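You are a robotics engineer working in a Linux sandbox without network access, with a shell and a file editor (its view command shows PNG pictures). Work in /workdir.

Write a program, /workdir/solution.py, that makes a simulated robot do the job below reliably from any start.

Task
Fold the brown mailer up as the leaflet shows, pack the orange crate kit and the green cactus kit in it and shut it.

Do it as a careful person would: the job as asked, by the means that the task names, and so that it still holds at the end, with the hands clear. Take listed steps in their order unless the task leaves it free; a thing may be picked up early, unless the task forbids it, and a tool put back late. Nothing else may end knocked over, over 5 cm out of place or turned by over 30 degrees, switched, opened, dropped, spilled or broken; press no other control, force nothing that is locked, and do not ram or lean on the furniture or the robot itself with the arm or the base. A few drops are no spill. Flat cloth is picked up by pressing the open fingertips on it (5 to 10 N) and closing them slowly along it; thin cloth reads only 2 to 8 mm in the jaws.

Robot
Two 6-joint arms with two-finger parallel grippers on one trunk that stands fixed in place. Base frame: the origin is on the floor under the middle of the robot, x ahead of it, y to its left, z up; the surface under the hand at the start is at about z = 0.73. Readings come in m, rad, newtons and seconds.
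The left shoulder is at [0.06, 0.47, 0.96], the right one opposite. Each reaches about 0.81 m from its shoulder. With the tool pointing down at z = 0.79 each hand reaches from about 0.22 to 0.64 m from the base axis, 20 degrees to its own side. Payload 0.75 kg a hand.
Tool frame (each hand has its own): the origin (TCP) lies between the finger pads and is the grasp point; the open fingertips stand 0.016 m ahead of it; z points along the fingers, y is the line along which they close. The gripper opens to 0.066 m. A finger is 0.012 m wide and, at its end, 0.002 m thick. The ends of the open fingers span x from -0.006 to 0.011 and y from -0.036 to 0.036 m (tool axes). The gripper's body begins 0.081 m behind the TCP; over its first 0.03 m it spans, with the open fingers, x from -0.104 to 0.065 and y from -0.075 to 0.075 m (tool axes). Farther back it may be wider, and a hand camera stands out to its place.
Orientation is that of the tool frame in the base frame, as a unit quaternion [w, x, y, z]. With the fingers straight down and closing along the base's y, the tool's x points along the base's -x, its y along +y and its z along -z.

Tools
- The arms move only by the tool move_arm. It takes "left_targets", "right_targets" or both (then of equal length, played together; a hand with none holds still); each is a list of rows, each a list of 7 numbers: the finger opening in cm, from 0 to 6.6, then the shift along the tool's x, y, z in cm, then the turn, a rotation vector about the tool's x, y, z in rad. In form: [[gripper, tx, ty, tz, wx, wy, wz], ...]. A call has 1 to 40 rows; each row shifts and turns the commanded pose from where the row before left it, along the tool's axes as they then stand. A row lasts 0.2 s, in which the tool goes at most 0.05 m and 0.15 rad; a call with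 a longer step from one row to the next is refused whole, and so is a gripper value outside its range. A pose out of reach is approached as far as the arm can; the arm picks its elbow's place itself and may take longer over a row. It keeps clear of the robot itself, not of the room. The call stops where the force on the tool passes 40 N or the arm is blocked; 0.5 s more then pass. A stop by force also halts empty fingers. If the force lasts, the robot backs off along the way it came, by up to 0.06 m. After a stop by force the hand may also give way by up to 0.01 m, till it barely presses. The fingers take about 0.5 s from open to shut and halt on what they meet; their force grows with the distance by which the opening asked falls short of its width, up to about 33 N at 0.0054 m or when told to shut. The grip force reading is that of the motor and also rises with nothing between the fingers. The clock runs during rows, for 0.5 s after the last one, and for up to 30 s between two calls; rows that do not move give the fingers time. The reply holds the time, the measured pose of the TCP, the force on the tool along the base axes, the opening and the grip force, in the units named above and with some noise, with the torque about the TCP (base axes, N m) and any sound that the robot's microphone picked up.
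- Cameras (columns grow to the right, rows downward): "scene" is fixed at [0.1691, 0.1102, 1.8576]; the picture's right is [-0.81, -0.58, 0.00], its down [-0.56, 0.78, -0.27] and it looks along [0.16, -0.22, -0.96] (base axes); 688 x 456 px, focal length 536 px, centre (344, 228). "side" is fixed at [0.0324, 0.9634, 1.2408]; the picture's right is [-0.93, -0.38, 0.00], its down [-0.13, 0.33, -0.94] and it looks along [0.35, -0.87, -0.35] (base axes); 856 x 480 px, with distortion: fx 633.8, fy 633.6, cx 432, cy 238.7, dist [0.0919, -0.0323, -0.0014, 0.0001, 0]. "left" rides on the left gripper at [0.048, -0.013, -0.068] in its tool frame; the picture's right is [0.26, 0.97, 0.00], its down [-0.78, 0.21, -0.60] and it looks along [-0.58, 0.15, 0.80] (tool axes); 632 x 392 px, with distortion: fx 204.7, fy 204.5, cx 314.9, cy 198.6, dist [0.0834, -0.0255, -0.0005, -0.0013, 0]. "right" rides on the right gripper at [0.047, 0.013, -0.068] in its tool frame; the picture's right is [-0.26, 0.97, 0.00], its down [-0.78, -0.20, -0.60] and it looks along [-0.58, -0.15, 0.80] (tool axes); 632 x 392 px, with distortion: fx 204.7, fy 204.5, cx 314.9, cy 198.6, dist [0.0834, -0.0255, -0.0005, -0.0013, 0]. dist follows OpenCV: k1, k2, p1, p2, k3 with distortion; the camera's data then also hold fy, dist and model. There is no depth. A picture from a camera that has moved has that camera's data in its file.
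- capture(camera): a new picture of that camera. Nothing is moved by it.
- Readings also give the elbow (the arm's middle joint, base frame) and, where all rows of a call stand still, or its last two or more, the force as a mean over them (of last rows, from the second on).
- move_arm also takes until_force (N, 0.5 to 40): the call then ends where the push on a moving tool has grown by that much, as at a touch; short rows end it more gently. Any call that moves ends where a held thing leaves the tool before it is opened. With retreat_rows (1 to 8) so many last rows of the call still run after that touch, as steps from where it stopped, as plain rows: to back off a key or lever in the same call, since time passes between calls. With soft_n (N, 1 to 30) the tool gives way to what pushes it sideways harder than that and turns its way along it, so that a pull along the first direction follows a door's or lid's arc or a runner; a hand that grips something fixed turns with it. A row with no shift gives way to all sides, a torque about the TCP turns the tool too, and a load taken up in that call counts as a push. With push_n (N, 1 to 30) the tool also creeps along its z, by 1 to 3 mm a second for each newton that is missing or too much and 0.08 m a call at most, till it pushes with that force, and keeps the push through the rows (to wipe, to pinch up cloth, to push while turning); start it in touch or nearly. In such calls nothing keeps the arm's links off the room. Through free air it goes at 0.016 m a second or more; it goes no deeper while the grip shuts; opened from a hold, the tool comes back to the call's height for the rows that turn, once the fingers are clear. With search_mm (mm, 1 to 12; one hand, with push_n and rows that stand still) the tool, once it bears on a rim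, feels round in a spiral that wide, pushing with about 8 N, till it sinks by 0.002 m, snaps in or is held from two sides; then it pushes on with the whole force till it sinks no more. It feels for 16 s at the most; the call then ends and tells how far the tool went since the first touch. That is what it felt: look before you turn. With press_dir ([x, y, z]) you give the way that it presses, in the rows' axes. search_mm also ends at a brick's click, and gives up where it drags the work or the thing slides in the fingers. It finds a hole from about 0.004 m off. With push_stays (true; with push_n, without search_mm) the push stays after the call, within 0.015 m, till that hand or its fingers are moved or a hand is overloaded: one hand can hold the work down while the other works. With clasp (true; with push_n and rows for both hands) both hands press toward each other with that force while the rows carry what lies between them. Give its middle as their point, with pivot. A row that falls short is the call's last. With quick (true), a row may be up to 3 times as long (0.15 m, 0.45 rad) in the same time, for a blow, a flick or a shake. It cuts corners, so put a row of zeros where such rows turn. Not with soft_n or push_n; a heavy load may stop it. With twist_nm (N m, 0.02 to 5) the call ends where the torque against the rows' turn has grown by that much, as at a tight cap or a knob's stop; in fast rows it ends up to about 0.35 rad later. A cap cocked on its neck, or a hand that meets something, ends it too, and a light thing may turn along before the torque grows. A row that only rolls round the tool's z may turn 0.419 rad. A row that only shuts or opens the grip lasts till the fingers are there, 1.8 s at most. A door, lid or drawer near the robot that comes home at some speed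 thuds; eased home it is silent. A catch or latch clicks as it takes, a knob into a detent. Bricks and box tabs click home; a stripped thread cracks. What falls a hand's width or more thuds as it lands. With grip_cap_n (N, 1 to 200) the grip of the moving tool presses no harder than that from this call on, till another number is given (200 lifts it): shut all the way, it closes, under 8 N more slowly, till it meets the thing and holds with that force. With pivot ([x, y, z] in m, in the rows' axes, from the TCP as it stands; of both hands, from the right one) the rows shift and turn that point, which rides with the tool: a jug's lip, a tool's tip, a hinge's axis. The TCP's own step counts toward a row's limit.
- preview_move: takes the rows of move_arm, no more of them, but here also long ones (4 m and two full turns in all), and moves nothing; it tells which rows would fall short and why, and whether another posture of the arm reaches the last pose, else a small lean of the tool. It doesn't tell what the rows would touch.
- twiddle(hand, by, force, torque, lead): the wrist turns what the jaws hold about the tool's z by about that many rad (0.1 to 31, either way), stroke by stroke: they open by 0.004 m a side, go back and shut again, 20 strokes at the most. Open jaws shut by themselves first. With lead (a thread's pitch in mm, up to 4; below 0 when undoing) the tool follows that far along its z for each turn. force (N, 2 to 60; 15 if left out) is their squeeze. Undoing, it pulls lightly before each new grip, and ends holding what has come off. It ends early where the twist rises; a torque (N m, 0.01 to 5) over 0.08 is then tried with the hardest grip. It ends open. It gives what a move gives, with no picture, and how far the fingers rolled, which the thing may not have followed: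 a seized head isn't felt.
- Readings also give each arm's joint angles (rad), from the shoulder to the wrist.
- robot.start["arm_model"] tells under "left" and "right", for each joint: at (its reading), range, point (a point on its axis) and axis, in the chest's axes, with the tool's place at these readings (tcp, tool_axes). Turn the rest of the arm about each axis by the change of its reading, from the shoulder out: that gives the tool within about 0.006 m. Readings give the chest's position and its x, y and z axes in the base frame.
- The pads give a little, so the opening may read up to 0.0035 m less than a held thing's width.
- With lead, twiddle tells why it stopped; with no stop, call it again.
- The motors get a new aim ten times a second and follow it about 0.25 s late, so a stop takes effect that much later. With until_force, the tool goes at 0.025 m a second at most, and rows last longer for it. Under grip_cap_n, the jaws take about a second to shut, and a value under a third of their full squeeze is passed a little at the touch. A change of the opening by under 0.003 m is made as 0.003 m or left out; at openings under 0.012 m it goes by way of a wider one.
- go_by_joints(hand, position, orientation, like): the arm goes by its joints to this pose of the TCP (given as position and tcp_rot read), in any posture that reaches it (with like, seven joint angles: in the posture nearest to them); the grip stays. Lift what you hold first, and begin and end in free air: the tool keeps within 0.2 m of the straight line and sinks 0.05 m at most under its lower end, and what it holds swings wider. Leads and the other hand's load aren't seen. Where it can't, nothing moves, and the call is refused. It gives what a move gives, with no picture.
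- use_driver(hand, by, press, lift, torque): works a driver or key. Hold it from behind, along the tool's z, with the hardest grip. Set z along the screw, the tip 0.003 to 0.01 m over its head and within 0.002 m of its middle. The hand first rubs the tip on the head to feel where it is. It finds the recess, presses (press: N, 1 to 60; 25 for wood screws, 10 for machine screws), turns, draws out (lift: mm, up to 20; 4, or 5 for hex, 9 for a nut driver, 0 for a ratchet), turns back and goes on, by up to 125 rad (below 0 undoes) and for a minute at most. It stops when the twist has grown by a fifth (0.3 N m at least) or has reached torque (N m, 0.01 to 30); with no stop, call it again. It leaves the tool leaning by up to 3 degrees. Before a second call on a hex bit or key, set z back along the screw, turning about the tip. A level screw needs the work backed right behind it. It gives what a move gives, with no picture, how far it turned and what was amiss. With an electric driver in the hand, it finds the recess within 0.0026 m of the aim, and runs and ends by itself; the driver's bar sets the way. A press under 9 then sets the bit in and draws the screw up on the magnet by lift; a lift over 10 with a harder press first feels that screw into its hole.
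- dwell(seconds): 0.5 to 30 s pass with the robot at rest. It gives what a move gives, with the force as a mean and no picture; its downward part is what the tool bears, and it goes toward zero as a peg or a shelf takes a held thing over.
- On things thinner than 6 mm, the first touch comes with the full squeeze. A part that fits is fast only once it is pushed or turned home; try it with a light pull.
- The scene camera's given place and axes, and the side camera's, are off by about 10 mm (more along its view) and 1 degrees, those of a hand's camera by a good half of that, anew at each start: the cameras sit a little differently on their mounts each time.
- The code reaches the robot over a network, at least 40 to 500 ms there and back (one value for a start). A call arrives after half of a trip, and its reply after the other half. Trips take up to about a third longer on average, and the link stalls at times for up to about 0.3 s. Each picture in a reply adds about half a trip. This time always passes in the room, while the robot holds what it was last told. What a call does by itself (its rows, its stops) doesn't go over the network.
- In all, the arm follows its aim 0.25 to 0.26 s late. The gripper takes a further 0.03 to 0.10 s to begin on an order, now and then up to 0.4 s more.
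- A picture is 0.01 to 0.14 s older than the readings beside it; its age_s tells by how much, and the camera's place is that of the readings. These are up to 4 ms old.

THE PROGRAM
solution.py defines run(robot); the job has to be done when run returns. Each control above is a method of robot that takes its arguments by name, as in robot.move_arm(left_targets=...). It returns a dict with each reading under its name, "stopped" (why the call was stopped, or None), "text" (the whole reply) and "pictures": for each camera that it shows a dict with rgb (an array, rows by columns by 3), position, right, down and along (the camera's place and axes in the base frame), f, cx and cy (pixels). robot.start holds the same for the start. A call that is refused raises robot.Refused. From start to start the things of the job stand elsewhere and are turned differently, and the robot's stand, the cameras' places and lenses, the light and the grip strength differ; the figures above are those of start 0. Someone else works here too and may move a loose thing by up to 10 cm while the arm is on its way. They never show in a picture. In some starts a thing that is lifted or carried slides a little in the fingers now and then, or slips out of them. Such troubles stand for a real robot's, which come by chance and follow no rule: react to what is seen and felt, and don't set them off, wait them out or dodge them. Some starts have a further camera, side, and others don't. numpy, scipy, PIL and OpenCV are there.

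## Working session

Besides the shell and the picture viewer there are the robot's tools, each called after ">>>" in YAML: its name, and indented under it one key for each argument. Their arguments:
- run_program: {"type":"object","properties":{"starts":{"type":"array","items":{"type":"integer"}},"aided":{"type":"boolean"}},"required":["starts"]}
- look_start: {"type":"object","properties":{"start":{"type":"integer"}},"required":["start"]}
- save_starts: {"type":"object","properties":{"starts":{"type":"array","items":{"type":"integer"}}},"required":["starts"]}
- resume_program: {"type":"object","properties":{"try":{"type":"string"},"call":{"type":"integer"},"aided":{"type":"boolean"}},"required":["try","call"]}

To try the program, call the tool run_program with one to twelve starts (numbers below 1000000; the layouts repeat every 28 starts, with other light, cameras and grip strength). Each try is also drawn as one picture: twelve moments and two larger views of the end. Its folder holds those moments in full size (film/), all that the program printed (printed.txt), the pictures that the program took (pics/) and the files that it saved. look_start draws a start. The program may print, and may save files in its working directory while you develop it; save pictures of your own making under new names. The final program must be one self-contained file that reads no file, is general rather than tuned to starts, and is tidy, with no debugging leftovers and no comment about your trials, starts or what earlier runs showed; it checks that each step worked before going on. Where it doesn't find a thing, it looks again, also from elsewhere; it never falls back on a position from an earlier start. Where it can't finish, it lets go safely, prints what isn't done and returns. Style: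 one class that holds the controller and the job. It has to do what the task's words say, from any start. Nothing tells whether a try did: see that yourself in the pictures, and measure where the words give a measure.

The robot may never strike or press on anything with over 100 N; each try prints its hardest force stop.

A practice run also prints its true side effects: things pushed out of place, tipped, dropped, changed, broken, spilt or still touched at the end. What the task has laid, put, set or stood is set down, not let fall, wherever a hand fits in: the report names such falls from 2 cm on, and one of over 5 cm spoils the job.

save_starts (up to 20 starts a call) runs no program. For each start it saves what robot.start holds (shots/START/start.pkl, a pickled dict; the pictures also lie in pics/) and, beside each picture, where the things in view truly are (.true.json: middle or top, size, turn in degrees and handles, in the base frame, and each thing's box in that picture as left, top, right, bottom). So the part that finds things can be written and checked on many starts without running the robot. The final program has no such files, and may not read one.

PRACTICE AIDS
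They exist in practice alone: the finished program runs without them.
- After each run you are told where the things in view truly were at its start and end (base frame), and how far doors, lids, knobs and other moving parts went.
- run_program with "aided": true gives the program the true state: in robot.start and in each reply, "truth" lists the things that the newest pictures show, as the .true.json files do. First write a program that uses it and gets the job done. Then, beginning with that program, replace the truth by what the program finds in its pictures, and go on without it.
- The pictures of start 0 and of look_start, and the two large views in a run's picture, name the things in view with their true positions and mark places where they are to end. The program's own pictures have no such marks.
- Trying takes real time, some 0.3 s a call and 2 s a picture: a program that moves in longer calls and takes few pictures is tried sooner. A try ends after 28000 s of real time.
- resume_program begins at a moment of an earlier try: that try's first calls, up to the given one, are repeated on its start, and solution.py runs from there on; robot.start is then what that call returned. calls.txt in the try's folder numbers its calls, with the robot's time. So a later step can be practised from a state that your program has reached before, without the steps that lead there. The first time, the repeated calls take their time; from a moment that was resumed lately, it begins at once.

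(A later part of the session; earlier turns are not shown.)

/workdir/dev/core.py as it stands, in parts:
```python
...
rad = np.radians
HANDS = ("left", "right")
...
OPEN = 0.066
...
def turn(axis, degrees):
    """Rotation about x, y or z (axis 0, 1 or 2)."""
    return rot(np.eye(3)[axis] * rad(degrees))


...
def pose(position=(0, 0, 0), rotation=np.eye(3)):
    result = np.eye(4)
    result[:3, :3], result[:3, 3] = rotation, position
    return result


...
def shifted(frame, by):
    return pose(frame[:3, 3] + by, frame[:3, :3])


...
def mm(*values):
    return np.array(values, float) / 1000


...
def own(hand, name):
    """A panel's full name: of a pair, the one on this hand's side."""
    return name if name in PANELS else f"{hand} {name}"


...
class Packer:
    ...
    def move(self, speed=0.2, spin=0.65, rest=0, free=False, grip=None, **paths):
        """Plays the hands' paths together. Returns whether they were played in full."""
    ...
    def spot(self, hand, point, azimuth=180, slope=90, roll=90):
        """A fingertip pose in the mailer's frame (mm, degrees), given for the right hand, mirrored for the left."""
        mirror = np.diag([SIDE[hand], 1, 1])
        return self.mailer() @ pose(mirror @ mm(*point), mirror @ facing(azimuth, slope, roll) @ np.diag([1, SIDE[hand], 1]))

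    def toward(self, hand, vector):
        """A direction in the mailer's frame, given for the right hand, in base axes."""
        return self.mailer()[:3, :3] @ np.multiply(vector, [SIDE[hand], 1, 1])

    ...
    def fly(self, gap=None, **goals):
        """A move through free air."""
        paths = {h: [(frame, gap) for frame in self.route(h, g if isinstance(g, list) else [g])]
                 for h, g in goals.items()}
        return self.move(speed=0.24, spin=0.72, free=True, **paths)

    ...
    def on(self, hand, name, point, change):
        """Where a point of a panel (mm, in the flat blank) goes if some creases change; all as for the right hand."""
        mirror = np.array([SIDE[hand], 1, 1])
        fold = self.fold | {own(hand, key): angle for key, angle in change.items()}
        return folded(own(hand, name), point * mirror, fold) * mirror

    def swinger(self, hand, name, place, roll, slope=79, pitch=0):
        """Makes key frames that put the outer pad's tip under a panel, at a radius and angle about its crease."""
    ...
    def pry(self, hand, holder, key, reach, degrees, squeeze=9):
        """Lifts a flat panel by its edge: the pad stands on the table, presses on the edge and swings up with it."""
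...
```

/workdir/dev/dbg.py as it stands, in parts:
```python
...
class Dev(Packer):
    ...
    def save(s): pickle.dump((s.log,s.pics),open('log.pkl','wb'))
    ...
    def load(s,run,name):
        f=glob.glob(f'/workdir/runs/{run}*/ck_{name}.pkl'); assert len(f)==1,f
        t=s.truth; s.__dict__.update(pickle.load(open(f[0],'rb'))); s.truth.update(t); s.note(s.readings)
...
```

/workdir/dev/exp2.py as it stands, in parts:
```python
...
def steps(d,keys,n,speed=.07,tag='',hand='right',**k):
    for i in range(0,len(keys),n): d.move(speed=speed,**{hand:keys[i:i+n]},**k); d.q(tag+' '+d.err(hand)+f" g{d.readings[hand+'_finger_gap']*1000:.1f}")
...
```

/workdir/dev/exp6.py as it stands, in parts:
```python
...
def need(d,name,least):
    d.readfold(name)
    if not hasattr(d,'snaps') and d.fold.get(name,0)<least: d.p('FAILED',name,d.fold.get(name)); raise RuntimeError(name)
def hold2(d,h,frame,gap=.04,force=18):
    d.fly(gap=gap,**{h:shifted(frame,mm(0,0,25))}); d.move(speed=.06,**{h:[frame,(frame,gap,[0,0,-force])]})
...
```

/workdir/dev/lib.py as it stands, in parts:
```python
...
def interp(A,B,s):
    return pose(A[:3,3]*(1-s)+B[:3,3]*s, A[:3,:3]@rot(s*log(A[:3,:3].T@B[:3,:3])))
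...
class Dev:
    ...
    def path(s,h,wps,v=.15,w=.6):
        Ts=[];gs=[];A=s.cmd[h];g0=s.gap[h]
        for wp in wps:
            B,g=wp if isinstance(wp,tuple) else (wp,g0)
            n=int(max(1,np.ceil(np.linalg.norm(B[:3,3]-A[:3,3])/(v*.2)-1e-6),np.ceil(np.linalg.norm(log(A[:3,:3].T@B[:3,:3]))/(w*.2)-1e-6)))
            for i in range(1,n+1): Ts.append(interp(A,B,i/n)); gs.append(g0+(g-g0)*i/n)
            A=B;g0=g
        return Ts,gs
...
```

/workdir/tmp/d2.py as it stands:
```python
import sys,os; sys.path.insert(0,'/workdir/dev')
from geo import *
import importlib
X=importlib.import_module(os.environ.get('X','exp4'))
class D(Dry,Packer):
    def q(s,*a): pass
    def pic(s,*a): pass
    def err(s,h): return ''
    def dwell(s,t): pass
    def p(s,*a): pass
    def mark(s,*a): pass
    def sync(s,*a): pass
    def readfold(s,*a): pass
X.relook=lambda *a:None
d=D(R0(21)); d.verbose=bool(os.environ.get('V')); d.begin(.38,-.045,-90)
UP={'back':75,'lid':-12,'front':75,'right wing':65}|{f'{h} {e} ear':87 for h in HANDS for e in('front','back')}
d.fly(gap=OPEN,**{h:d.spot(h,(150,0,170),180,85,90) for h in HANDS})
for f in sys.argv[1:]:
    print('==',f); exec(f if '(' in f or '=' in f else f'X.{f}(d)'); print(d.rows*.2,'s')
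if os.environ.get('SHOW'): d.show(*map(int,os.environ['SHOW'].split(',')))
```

```bash
cd /workdir; cat >> dev/exp7.py <<'E'
def repush(d,top=99):
    d.sync(); d.readfold('back','front'); b=d.fold['back']
    def at(a,x=55,off=3): return d.spot('right',d.on('right','back',(x,56.5+58,-off),{'back':a,'lid':0}),203,24,24)
    d.fly(gap=0,right=[d.spot('right',(180,30,115),190,50,60),d.spot('right',(180,100,80),190,26,30),at(b-18,160)])
    d.move(speed=.1,right=[at(b-18)])
    steps(d,[at(a) for a in np.linspace(b,top,5)]+[(at(top),0,d.toward('right',[0,-3,0]))],6); d.dwell(6); d.q('top')
    d.move(right=at(top)); steps(d,[at(a) for a in (85,72)],8,speed=.006); steps(d,[at(60),at(60,170)],8,speed=.1)
    def ft(a,x=55): return d.spot('right',d.on('right','front',(x,-56.5-52,-3),{'front':a}),165,45,90)
    d.fly(right=[d.spot('right',(180,30,115),185,45,60),d.spot('right',(150,-95,110),170,45,90),ft(50)])
    steps(d,[ft(a) for a in np.linspace(65,top,5)]+[(ft(top),0,d.toward('right',[0,2,0]))],6); d.dwell(6); d.q('top')
    d.move(right=ft(top)); steps(d,[ft(a) for a in (85,72)],8,speed=.006); steps(d,[ft(55),d.spot('right',(150,-95,110),170,45,90)],8,speed=.1); d.readfold('back','front'); d.mark('repushed')
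def e2(a): return np.array([np.cos(rad(a)),np.sin(rad(a))])
def chain(phi,t,i,s):
    return np.array([88,1.5])+63*e2(phi)+7*e2(phi+t)+s*e2(phi+t+i)+1.5*e2(phi+t+i-90)
def Akey(d,h,phi,t,i,s,slope,gap,y=-10):
    th=phi+t+i; face=slope+23
    A=chain(phi,t,i,s) if th>=face else chain(phi,t,i,62)-(62-s)*e2(face)
    A=A+2*e2(slope-90)*(th<190); A[1]=max(A[1],5)
    m=A+gap/2*e2(slope-90)
    return d.spot(h,(m[0],y,m[1]),180,slope,90)@pose(rotation=turn(1,np.interp(slope,[55,75],[0,-15]))),gap/1000
def natural(d,h,holder=(36,-8,180,76,180)):
    o=HANDS[h=='left']; d.sync()
    d.fly(gap=OPEN,**{h:d.spot(h,(190,0,110),180,79,90),o:d.spot(o,(holder[0]+5,holder[1],100),*holder[2:])})
    hold2(d,o,d.spot(o,(*holder[:2],3),*holder[2:]))
    if h=='right': repush(d); d.fly(gap=OPEN,**{h:d.spot(h,(190,0,110),180,79,90)})
    d.pry(h,o,d.swinger(h,'inner',0,90),62,62,10); d.q('released'); need(d,own(h,'inner'),12); d.mark(h+'pried')
    roll(d,h)
def roll(d,h):
    K=lambda *a:Akey(d,h,*a); G=lambda:f"g{d.readings[h+'_finger_gap']*1000:.1f} f{d.readings[h+'_grasp_force']} "+d.err(h)
    T=K(0,0,20,38,48,0)[0]
    d.fly(gap=0,**{h:[shifted(T,d.toward(h,mm(25,0,25))),shifted(T,d.toward(h,mm(15,0,0)))]}); d.fold[own(h,'inner')]=0
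    steps(d,[K(0,3,30,38,48,0),K(5,6,42,38,50,0),K(15,8,45,38,55,0),K(30,8,45,38,60,0),K(50,8,45,38,70,0),K(70,8,45,38,80,0),K(85,8,45,38,88,0),K(92,12,50,38,90,0)],2,hand=h,tag='up',speed=.1)
    steps(d,[K(91,22,52,39,90,62),K(91,22,52,39,70,60),K(91,40,55,41,70,58),K(90,60,55,43,72,54),K(90,75,62,45,78,42),K(90,80,75,46,85,29),K(90,80,88,47,90,19),K(90,85,92,48,90,12)],1,hand=h,tag='roll',rest=1)
    J=lambda g,z:(d.spot(h,(89.5-g/2,-10,z),180,90,90)@pose(rotation=turn(1,-15)),g/1000)
    d.move(rest=3,**{h:(J(10,17)[0],0)}); d.q('shut '+G()); d.mark(h+'shut')
    if 'click' not in d.heard:
        d.move(rest=1,grip=11,**{h:(J(10,17)[0],0)})
        for f in (20,32): d.move(rest=2,**{h:(J(10,17)[0],0,[0,0,-f])}); d.q(f'down {f} '+G())
        d.move(**{h:(J(10,14)[0],0)})
    d.move(speed=.05,grip=200,rest=3,**{h:[J(g,14) for g in (16,22,30)]}); d.q('opened '+G()); d.pic(h); d.mark(h+'opened')
E
cat > solution.py <<'E'
import sys; sys.path.insert(0,'/workdir/dev')
from dbg import *
import exp7 as X
def run(robot):
    d=Dev(robot)
    try: d.load('027_start49','rightears'); d.ncall=118; X.natural(d,'right')
    except RuntimeError: pass
    finally: d.save()
E
X=exp7 python3 tmp/d2.py "d.fold=UP|{'back':58,'left front ear':0,'left back ear':0}" "d.readings['right_grasp_force']=0" "X.natural(d,'right')" | tmp/F | cut -c1-150
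```

```text
== d.fold=UP|{'back':58,'left front ear':0,'left back ear':0}
== d.readings['right_grasp_force']=0
== X.natural(d,'right')
6 natural:43>repush:23 r 6 r.d405/tuck=7
7 repush:24>steps:8 r 7 r.f+/back=-1 r.f+/lid=-1 r.f+/rw=-1 r.f-/back=-1 r.f-/lid=-1 r.f-/rw=-1 r.d405/rw=5
8 natural:43>repush:25 r 1 r.f+/rw=4 r.f-/rw=-0 r.d405/rw=5
9 repush:25>steps:8 r 23 r.f+/rw=-1 r.f-/rw=-1 r.d405/rw=6 r.f-/back=-1 r.f-/lid=-1 r.f+/back=3
10 repush:25>steps:8 r 7 r.f+/back=-1 r.f+/lid=-1 r.f+/rw=-1 r.f-/back=-0 r.f-/lid=-1 r.f-/rw=-1
12 repush:28>steps:8 r 6 r.f+/front=-1 r.f-/front=-1
14 repush:29>steps:8 r 21 r.f-/front=-1 r.f+/front=-1
32 roll:51>steps:8 r 1 HANDS 17 cmd 46
33 roll:51>steps:8 r 1 HANDS 9 cmd 36
34 roll:51>steps:8 r 1 HANDS 12 cmd 36
35 natural:45>roll:53 r 1 HANDS 13 cmd 37
36 natural:45>roll:55 r 1 HANDS 13 cmd 37
37 natural:45>roll:56 r 3 HANDS 13 cmd 33
38 natural:45>roll:56 r 2 HANDS 13 cmd 36
39 natural:45>roll:57 r 4 HANDS 12 cmd 33
40 natural:45>roll:58 r 3 HANDS 7 cmd 29
```

```bash
cd /workdir; ls dev src runs | head -120
```

```text
dev:
L
__pycache__
build.py
core.py
dbg.py
exp1.py
exp2.py
exp3.py
exp4.py
exp5.py
exp6.py
exp7.py
flat.py
geo.py
kin.py
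lib.py
mock.py
tile.py

runs:
003_start6
004_start6
005_start6
006_start6
007_start6
008_start6
009_start34
009_start6
009_start62
010_start118
010_start34
010_start6
010_start62
010_start90
011_start18
011_start21
011_start23
011_start6
012_start105
012_start21
012_start49
012_start77
013_start77
014_start77
015_start105
015_start49
015_start77
016_start105
016_start49
016_start77
017_start49
017_start77
018_start21
019_start49
019_start77
020_start49
021_start77
022_start77
023_start77
024_start77
025_start49
025_start77
026_start49
027_start49
028_start49
029_start49
030_start49
031_start49
032_start49
033_start49

src:
a_base.py
b_mailer.py
c_vision.py
l_init.py
m_motion.py
n_seeing.py
o_hands.py
```

```bash
cd /workdir; cat src/a_base.py src/b_mailer.py src/l_init.py src/m_motion.py
```

```text
import cv2
import numpy as np
from scipy.spatial.transform import Rotation

inv = np.linalg.inv
norm = np.linalg.norm
rad = np.radians

HANDS = ("left", "right")
SIDE = {"left": -1, "right": 1}      # which end of the mailer a hand works at
TABLE = 0.73

# The arm: link lengths, and how its soft joints give and stick.
UPPER_ARM, FOREARM, HAND, UPPER_ARM_BEND = 0.3058, 0.3, 0.1998, 0.1974
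FINGERTIP = np.array([0.003, 0.0, 0.0163])                      # from the TCP
GIVE = 1 / np.array([43.0, 265.0, 227.0, 78.0, 37.0, 10.4])     # rad per N m
STICK = np.array([5.5, 11.0, 9.0, 0.0, 4.0, 0.0]) / 1000        # rad
OPEN = 0.066


def rot(vector):
    return cv2.Rodrigues(np.array(vector, float))[0]


def rotvec(matrix):
    return Rotation.from_matrix(matrix).as_rotvec()


def turn(axis, degrees):
    """Rotation about x, y or z (axis 0, 1 or 2)."""
    return rot(np.eye(3)[axis] * rad(degrees))


def facing(azimuth, slope, roll):
    """A tool that points toward an azimuth and down by a slope. At roll 0 its camera is underneath."""
    return turn(2, azimuth) @ turn(1, 90 + slope) @ turn(2, roll)


def pose(position=(0, 0, 0), rotation=np.eye(3)):
    result = np.eye(4)
    result[:3, :3], result[:3, 3] = rotation, position
    return result


def nudge(six):
    return pose(six[:3], rot(six[3:]))


def apply(frame, points):
    return np.asarray(points) @ frame[:3, :3].T + frame[:3, 3]


def shifted(frame, by):
    return pose(frame[:3, 3] + by, frame[:3, :3])


def between(a, b, share):
    swing = rotvec(a[:3, :3].T @ b[:3, :3])
    return pose(a[:3, 3] + share * (b - a)[:3, 3], a[:3, :3] @ rot(share * swing))


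def apart(a, b):
    """Distance and angle between two poses."""
    return norm((b - a)[:3, 3]), norm(rotvec(a[:3, :3].T @ b[:3, :3]))


def unit(vector):
    return np.asarray(vector, float) / norm(vector)


def mm(*values):
    return np.array(values, float) / 1000


def wrap(angle):
    return (angle + np.pi) % (2 * np.pi) - np.pi


def forward(q):
    """Pose of the fingertips' middle, from the shoulder, and its position Jacobian."""
    waist = rot([0, 0, q[0]])
    elbow = waist @ rot([0, q[1] + UPPER_ARM_BEND, 0]) @ [0, 0, UPPER_ARM]
    fore = waist @ rot([0, q[1] + q[2], 0])
    wrist = elbow + fore[:, 2] * FOREARM
    rolled = fore @ rot([0, 0, q[3]])
    tool = rolled @ rot([0, q[4], 0]) @ rot([0, 0, q[5]])
    tip = wrist + tool @ (FINGERTIP + [0, 0, HAND])
    axes = [waist[:, 2], waist[:, 1], waist[:, 1], fore[:, 2], rolled[:, 1], tool[:, 2]]
    levers = tip - np.array([np.zeros(3), np.zeros(3), elbow, wrist, wrist, wrist])
    return pose(tip, tool), np.cross(axes, levers).T


def inverse(tip, near):
    """Joint angles that give this fingertip pose, with the wrist as near to `near` as can be."""
    tool = tip[:3, :3]
    wrist = tip[:3, 3] - tool @ (FINGERTIP + [0, 0, HAND])
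    cosine = (wrist @ wrist - UPPER_ARM ** 2 - FOREARM ** 2) / (2 * UPPER_ARM * FOREARM)
    bend = np.arccos(np.clip(cosine, -1, 1))
    lean = np.arctan2(norm(wrist[:2]), wrist[2]) - np.arctan2(
        FOREARM * np.sin(bend), UPPER_ARM + FOREARM * np.cos(bend))
    waist = np.arctan2(wrist[1], wrist[0])
    m = (rot([0, 0, waist]) @ rot([0, lean + bend, 0])).T @ tool
    angles = np.array([np.arctan2(m[1, 2], m[0, 2]), np.arccos(np.clip(m[2, 2], -1, 1)),
                       np.arctan2(m[2, 1], -m[2, 0])])
    flipped = wrap(angles * [1, -1, 1] + [np.pi, 0, np.pi])
    best = min(angles, flipped, key=lambda a: np.abs(a - near[3:]).sum())
    return np.r_[waist, lean - UPPER_ARM_BEND, bend + UPPER_ARM_BEND, best]
# The mailer's own frame lies under the middle of its floor: x to the right, y to the lid.
# A panel: the panel it hangs on, a point and the axis of its crease, its outline in the flat blank (mm).
def mirrored(half):
    return half + [(-x, y) for x, y in half[::-1]]


def make_panels():
    panels = {
        "floor": (None, (0, 0), (0, 0), mirrored([(88, -56.5), (88, 56.5)])),
        "front": ("floor", (0, -56.5), (-1, 0),
                  mirrored([(3, -109.5), (8, -112), (11, -120), (85, -120), (85, -56.5)])),
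        "back": ("floor", (0, 56.5), (1, 0), mirrored([(85, 56.5), (85, 119.5)])),
        "lid": ("back", (0, 119.5), (1, 0), mirrored([(76.5, 119.5), (76.5, 229.5)])),
        "tuck": ("lid", (0, 229.5), (1, 0),
                 mirrored([(73, 229.5), (73, 264), (71, 274), (66, 280), (60, 284), (51, 286)])),
    }
    ear = [(85, 59.5), (134, 59.5), (138, 64), (138, 101), (113, 115), (85, 117)]
    wing = [(76.5, 122), (90, 124), (100, 130), (112, 142), (122, 154), (132, 169), (132, 203), (76.5, 222)]
    for hand, side in SIDE.items():
        for name, parent, outline in (
                ("outer", "floor", [(88, -57), (151, -57), (151, 57), (88, 57)]),
                ("top", hand + " outer", [(151, -53.5), (158, -53.5), (158, 53.5), (151, 53.5)]),
                ("inner", hand + " top", [(158, -53.5), (220, -50.5), (220, 50.5), (158, 53.5)]),
                ("front ear", "front", [(x, -y) for x, y in ear]),
                ("back ear", "back", ear),
                ("wing", "lid", wing)):
            panels[f"{hand} {name}"] = (parent, (side * outline[0][0], 0), (0, -side),
                                        [(side * x, y) for x, y in outline])
    return panels


PANELS = make_panels()
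CARD = 0.003


def own(hand, name):
    """A panel's full name: of a pair, the one on this hand's side."""
    return name if name in PANELS else f"{hand} {name}"


def panel_frames(fold):
    """For each panel, the map from the flat blank to where the crease angles (degrees) put it."""
    frames = {}
    for name, (parent, point, axis, _) in PANELS.items():
        crease = mm(*point, 1.5)
        swing = pose(crease, rot(np.r_[axis, 0] * rad(fold.get(name, 0)))) @ pose(-crease)
        frames[name] = frames[parent] @ swing if parent else np.eye(4)
    return frames


def folded(name, point, fold):
    """Where a point of a panel (mm, in the flat blank) goes with these crease angles."""
    return apply(panel_frames(fold)[name], np.divide(point, 1000)) * 1000


def corners(name, height=CARD):
    outline = np.array(PANELS[name][3]) / 1000
    return np.c_[outline, np.full(len(outline), height)]


# The flat blank as it looks from above, on a grid.
CELL = 0.0015
GRID = np.dstack(np.meshgrid(np.arange(-170, 171) * CELL, np.arange(-100, 214) * CELL, CARD))


def painted(outlines):
    """Share of each grid cell that these outlines (mm) cover."""
    fine = 4
    image = np.zeros((GRID.shape[0] * fine, GRID.shape[1] * fine), np.uint8)
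    for outline in outlines:
        cells = (np.array(outline) / 1000 - GRID[0, 0, :2]) / CELL
        cv2.fillPoly(image, [np.round((cells * fine + (fine - 1) / 2) * 16).astype(np.int32)], 255, shift=4)
    return cv2.resize(image, GRID.shape[1::-1], interpolation=cv2.INTER_AREA).astype(np.float32) / 255


def blur(image, sigma):
    return cv2.GaussianBlur(image, (0, 0), sigma)


def make_template():
    """Pinkness and brightness of the blank: card is pinker than wood, creases and slots are dark."""
    def bar(x0, x1, y0, y1):
        return [(x0, y0), (x1, y0), (x1, y1), (x0, y1)]

    creases = [bar(-half, half, y - 2, y + 2) for half, y in ((88, -56.5), (88, 56.5), (77, 119.5), (73, 229.5))]
    slots, slits = [], []
    for s in (-1, 1):
        creases += [bar(s * x - 2, s * x + 2, y0, y1) for x, y0, y1 in (
            (88, -57, 57), (151, -55, 55), (158, -54, 54), (85, 59, 118), (85, -118, -59), (76.5, 122, 222))]
        for t in (-1, 1):
            slots.append(bar(s * 78.7, s * 83.3, t * 18, t * 42))
            slits.append(bar(s * 86, s * 135, t * 57.3, t * 59.2))
    card = painted([panel[3] for panel in PANELS.values()] + slits)
    crease = blur(painted(creases), 1)
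    return card + 0.5 * crease, -0.12 * crease - 0.5 * painted(slots + slits)


TEMPLATE = make_template()
class Init:
    def __init__(self, robot):
        self.robot = robot
        self.heard = ""
        self.state = np.zeros(len(SPREAD))
        self.spread = np.diag(SPREAD ** 2)
        self.fold = {}
        self.setup_arms()
class Motion:
    def setup_arms(self):
        self.readings = self.robot.start
        model = self.readings["arm_model"]
        self.shoulder = {h: pose(np.add(self.readings["chest position"], model[h]["point"][1])) for h in HANDS}
        self.joints = {h: np.array([0, 0, 1.5, 0, 1.0, 0]) for h in HANDS}
        self.trail = {h: np.array([STICK, -STICK]) for h in HANDS}    # behind the aim, either way
        self.way = {h: np.zeros(6) for h in HANDS}
        self.note(self.readings)
        self.aim = {h: self.read_tcp(h) for h in HANDS}
        self.goal = {h: (self.tip(h), OPEN, np.zeros(3)) for h in HANDS}
        self.planned = dict(self.joints)

    def note(self, reply):
        self.readings = reply
        for h in HANDS:
            self.joints[h] = inverse(inv(self.shoulder[h]) @ self.read_tcp(h) @ pose(FINGERTIP), self.joints[h])

    def read_tcp(self, hand):
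        w, x, y, z = self.readings[hand + "_tcp_rot"]
        return pose(self.readings[hand + "_position"], Rotation.from_quat([x, y, z, w]).as_matrix())

    def tip(self, hand, joints=None, state=None):
        """Where the fingertips' middle truly is."""
        offset, stand, _ = (self.state if state is None else state)[PART[hand]].reshape(3, 6)
        return self.shoulder[hand] @ nudge(stand) @ forward((self.joints[hand] if joints is None else joints) + offset)[0]

    def sampled(self, hand, keys, speed, spin):
        """The way through the key frames (pose, opening, force), cut into rows."""
        rows, last = [], self.goal[hand]
        for key in keys:
            key = key if isinstance(key, tuple) else (key,)
            frame = key[0]
            gap = key[1] if len(key) > 1 and key[1] is not None else last[1]
            force = np.array(key[2], float) if len(key) > 2 else np.zeros(3)
            distance, angle = apart(last[0], frame)
            count = int(np.ceil(max(distance / speed / 0.2, angle / spin / 0.2, norm(force - last[2]) / 8, 0.5)))
            for share in np.arange(1, count + 1) / count:
                rows.append((between(last[0], frame, share), last[1] + share * (gap - last[1]),
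                             last[2] + share * (force - last[2])))
            last = (frame, gap, force)
        return rows

    def aims(self, hand, rows):
        """What to command so that the soft, sticking joints follow these rows."""
        shoulder, q, way = self.shoulder[hand], self.planned[hand], self.way[hand]
        offset, stand, _ = self.state[PART[hand]].reshape(3, 6)
        for frame, gap, force in rows:
            wanted = inverse(inv(shoulder @ nudge(stand)) @ frame, q + offset) - offset
            load = GIVE * (forward(wanted)[1].T @ force)
            way = np.clip(way + wrap(wanted - q) / 0.002, -1, 1)
            q = wanted
            up, down = self.trail[hand]
            trail = (up + down) / 2 + way * (up - down) / 2
            yield shoulder @ forward(q + load + trail)[0] @ pose(-FINGERTIP), gap, q, way

    def move(self, speed=0.2, spin=0.65, rest=0, free=False, grip=None, **paths):
        """Plays the hands' paths together. Returns whether they were played in full."""
        rows = {h: self.sampled(h, p if isinstance(p, list) else [p], speed, spin) for h, p in paths.items()}
        count = max(map(len, rows.values())) + rest
        plans = {h: list(self.aims(h, r + r[-1:] * (count - len(r)))) for h, r in rows.items()}
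        table = {h: [] for h in plans}
        for i in range(count):
            sizes = [apart(self.aim[h], plans[h][i][0]) for h in plans]
            parts = int(np.ceil(max(max(d / 0.049, a / 0.148, 0.5) for d, a in sizes)))
            for h in plans:
                start, (end, gap, self.planned[h], self.way[h]) = self.aim[h], plans[h][i]
                for share in np.arange(1, parts + 1) / parts:
                    here = between(start, end, share)
                    step = inv(self.aim[h]) @ here
                    table[h].append(np.r_[np.clip(gap * 100, 0, 6.6), step[:3, 3] * 100, rotvec(step[:3, :3])].tolist())
                    self.aim[h] = here
        for h in plans:
            self.goal[h] = rows[h][-1]
        whole, options = True, {} if grip is None else {"grip_cap_n": grip}
        for i in range(0, len(next(iter(table.values()))), 40):
            reply = self.robot.move_arm(**{h + "_targets": t[i:i + 40] for h, t in table.items()}, **options)
            self.note(reply)
            self.heard += reply["text"]
            if reply["stopped"] or "short" in reply["text"] or "out of reach" in reply["text"]:
                whole = False
                break
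        if not whole:
            for h in HANDS if reply["stopped"] else plans:
                self.aim[h], self.planned[h] = self.read_tcp(h), self.joints[h]
                self.goal[h] = (self.tip(h), self.goal[h][1], np.zeros(3))
        elif free:
            for h in plans:
                _, _, q, way = plans[h][-1]
                error = np.clip(wrap(q - self.joints[h]), -0.01, 0.01) * (STICK > 0)
                self.trail[h] += 0.35 * error * np.array([way > 0.9, way < -0.9])
        return whole
```

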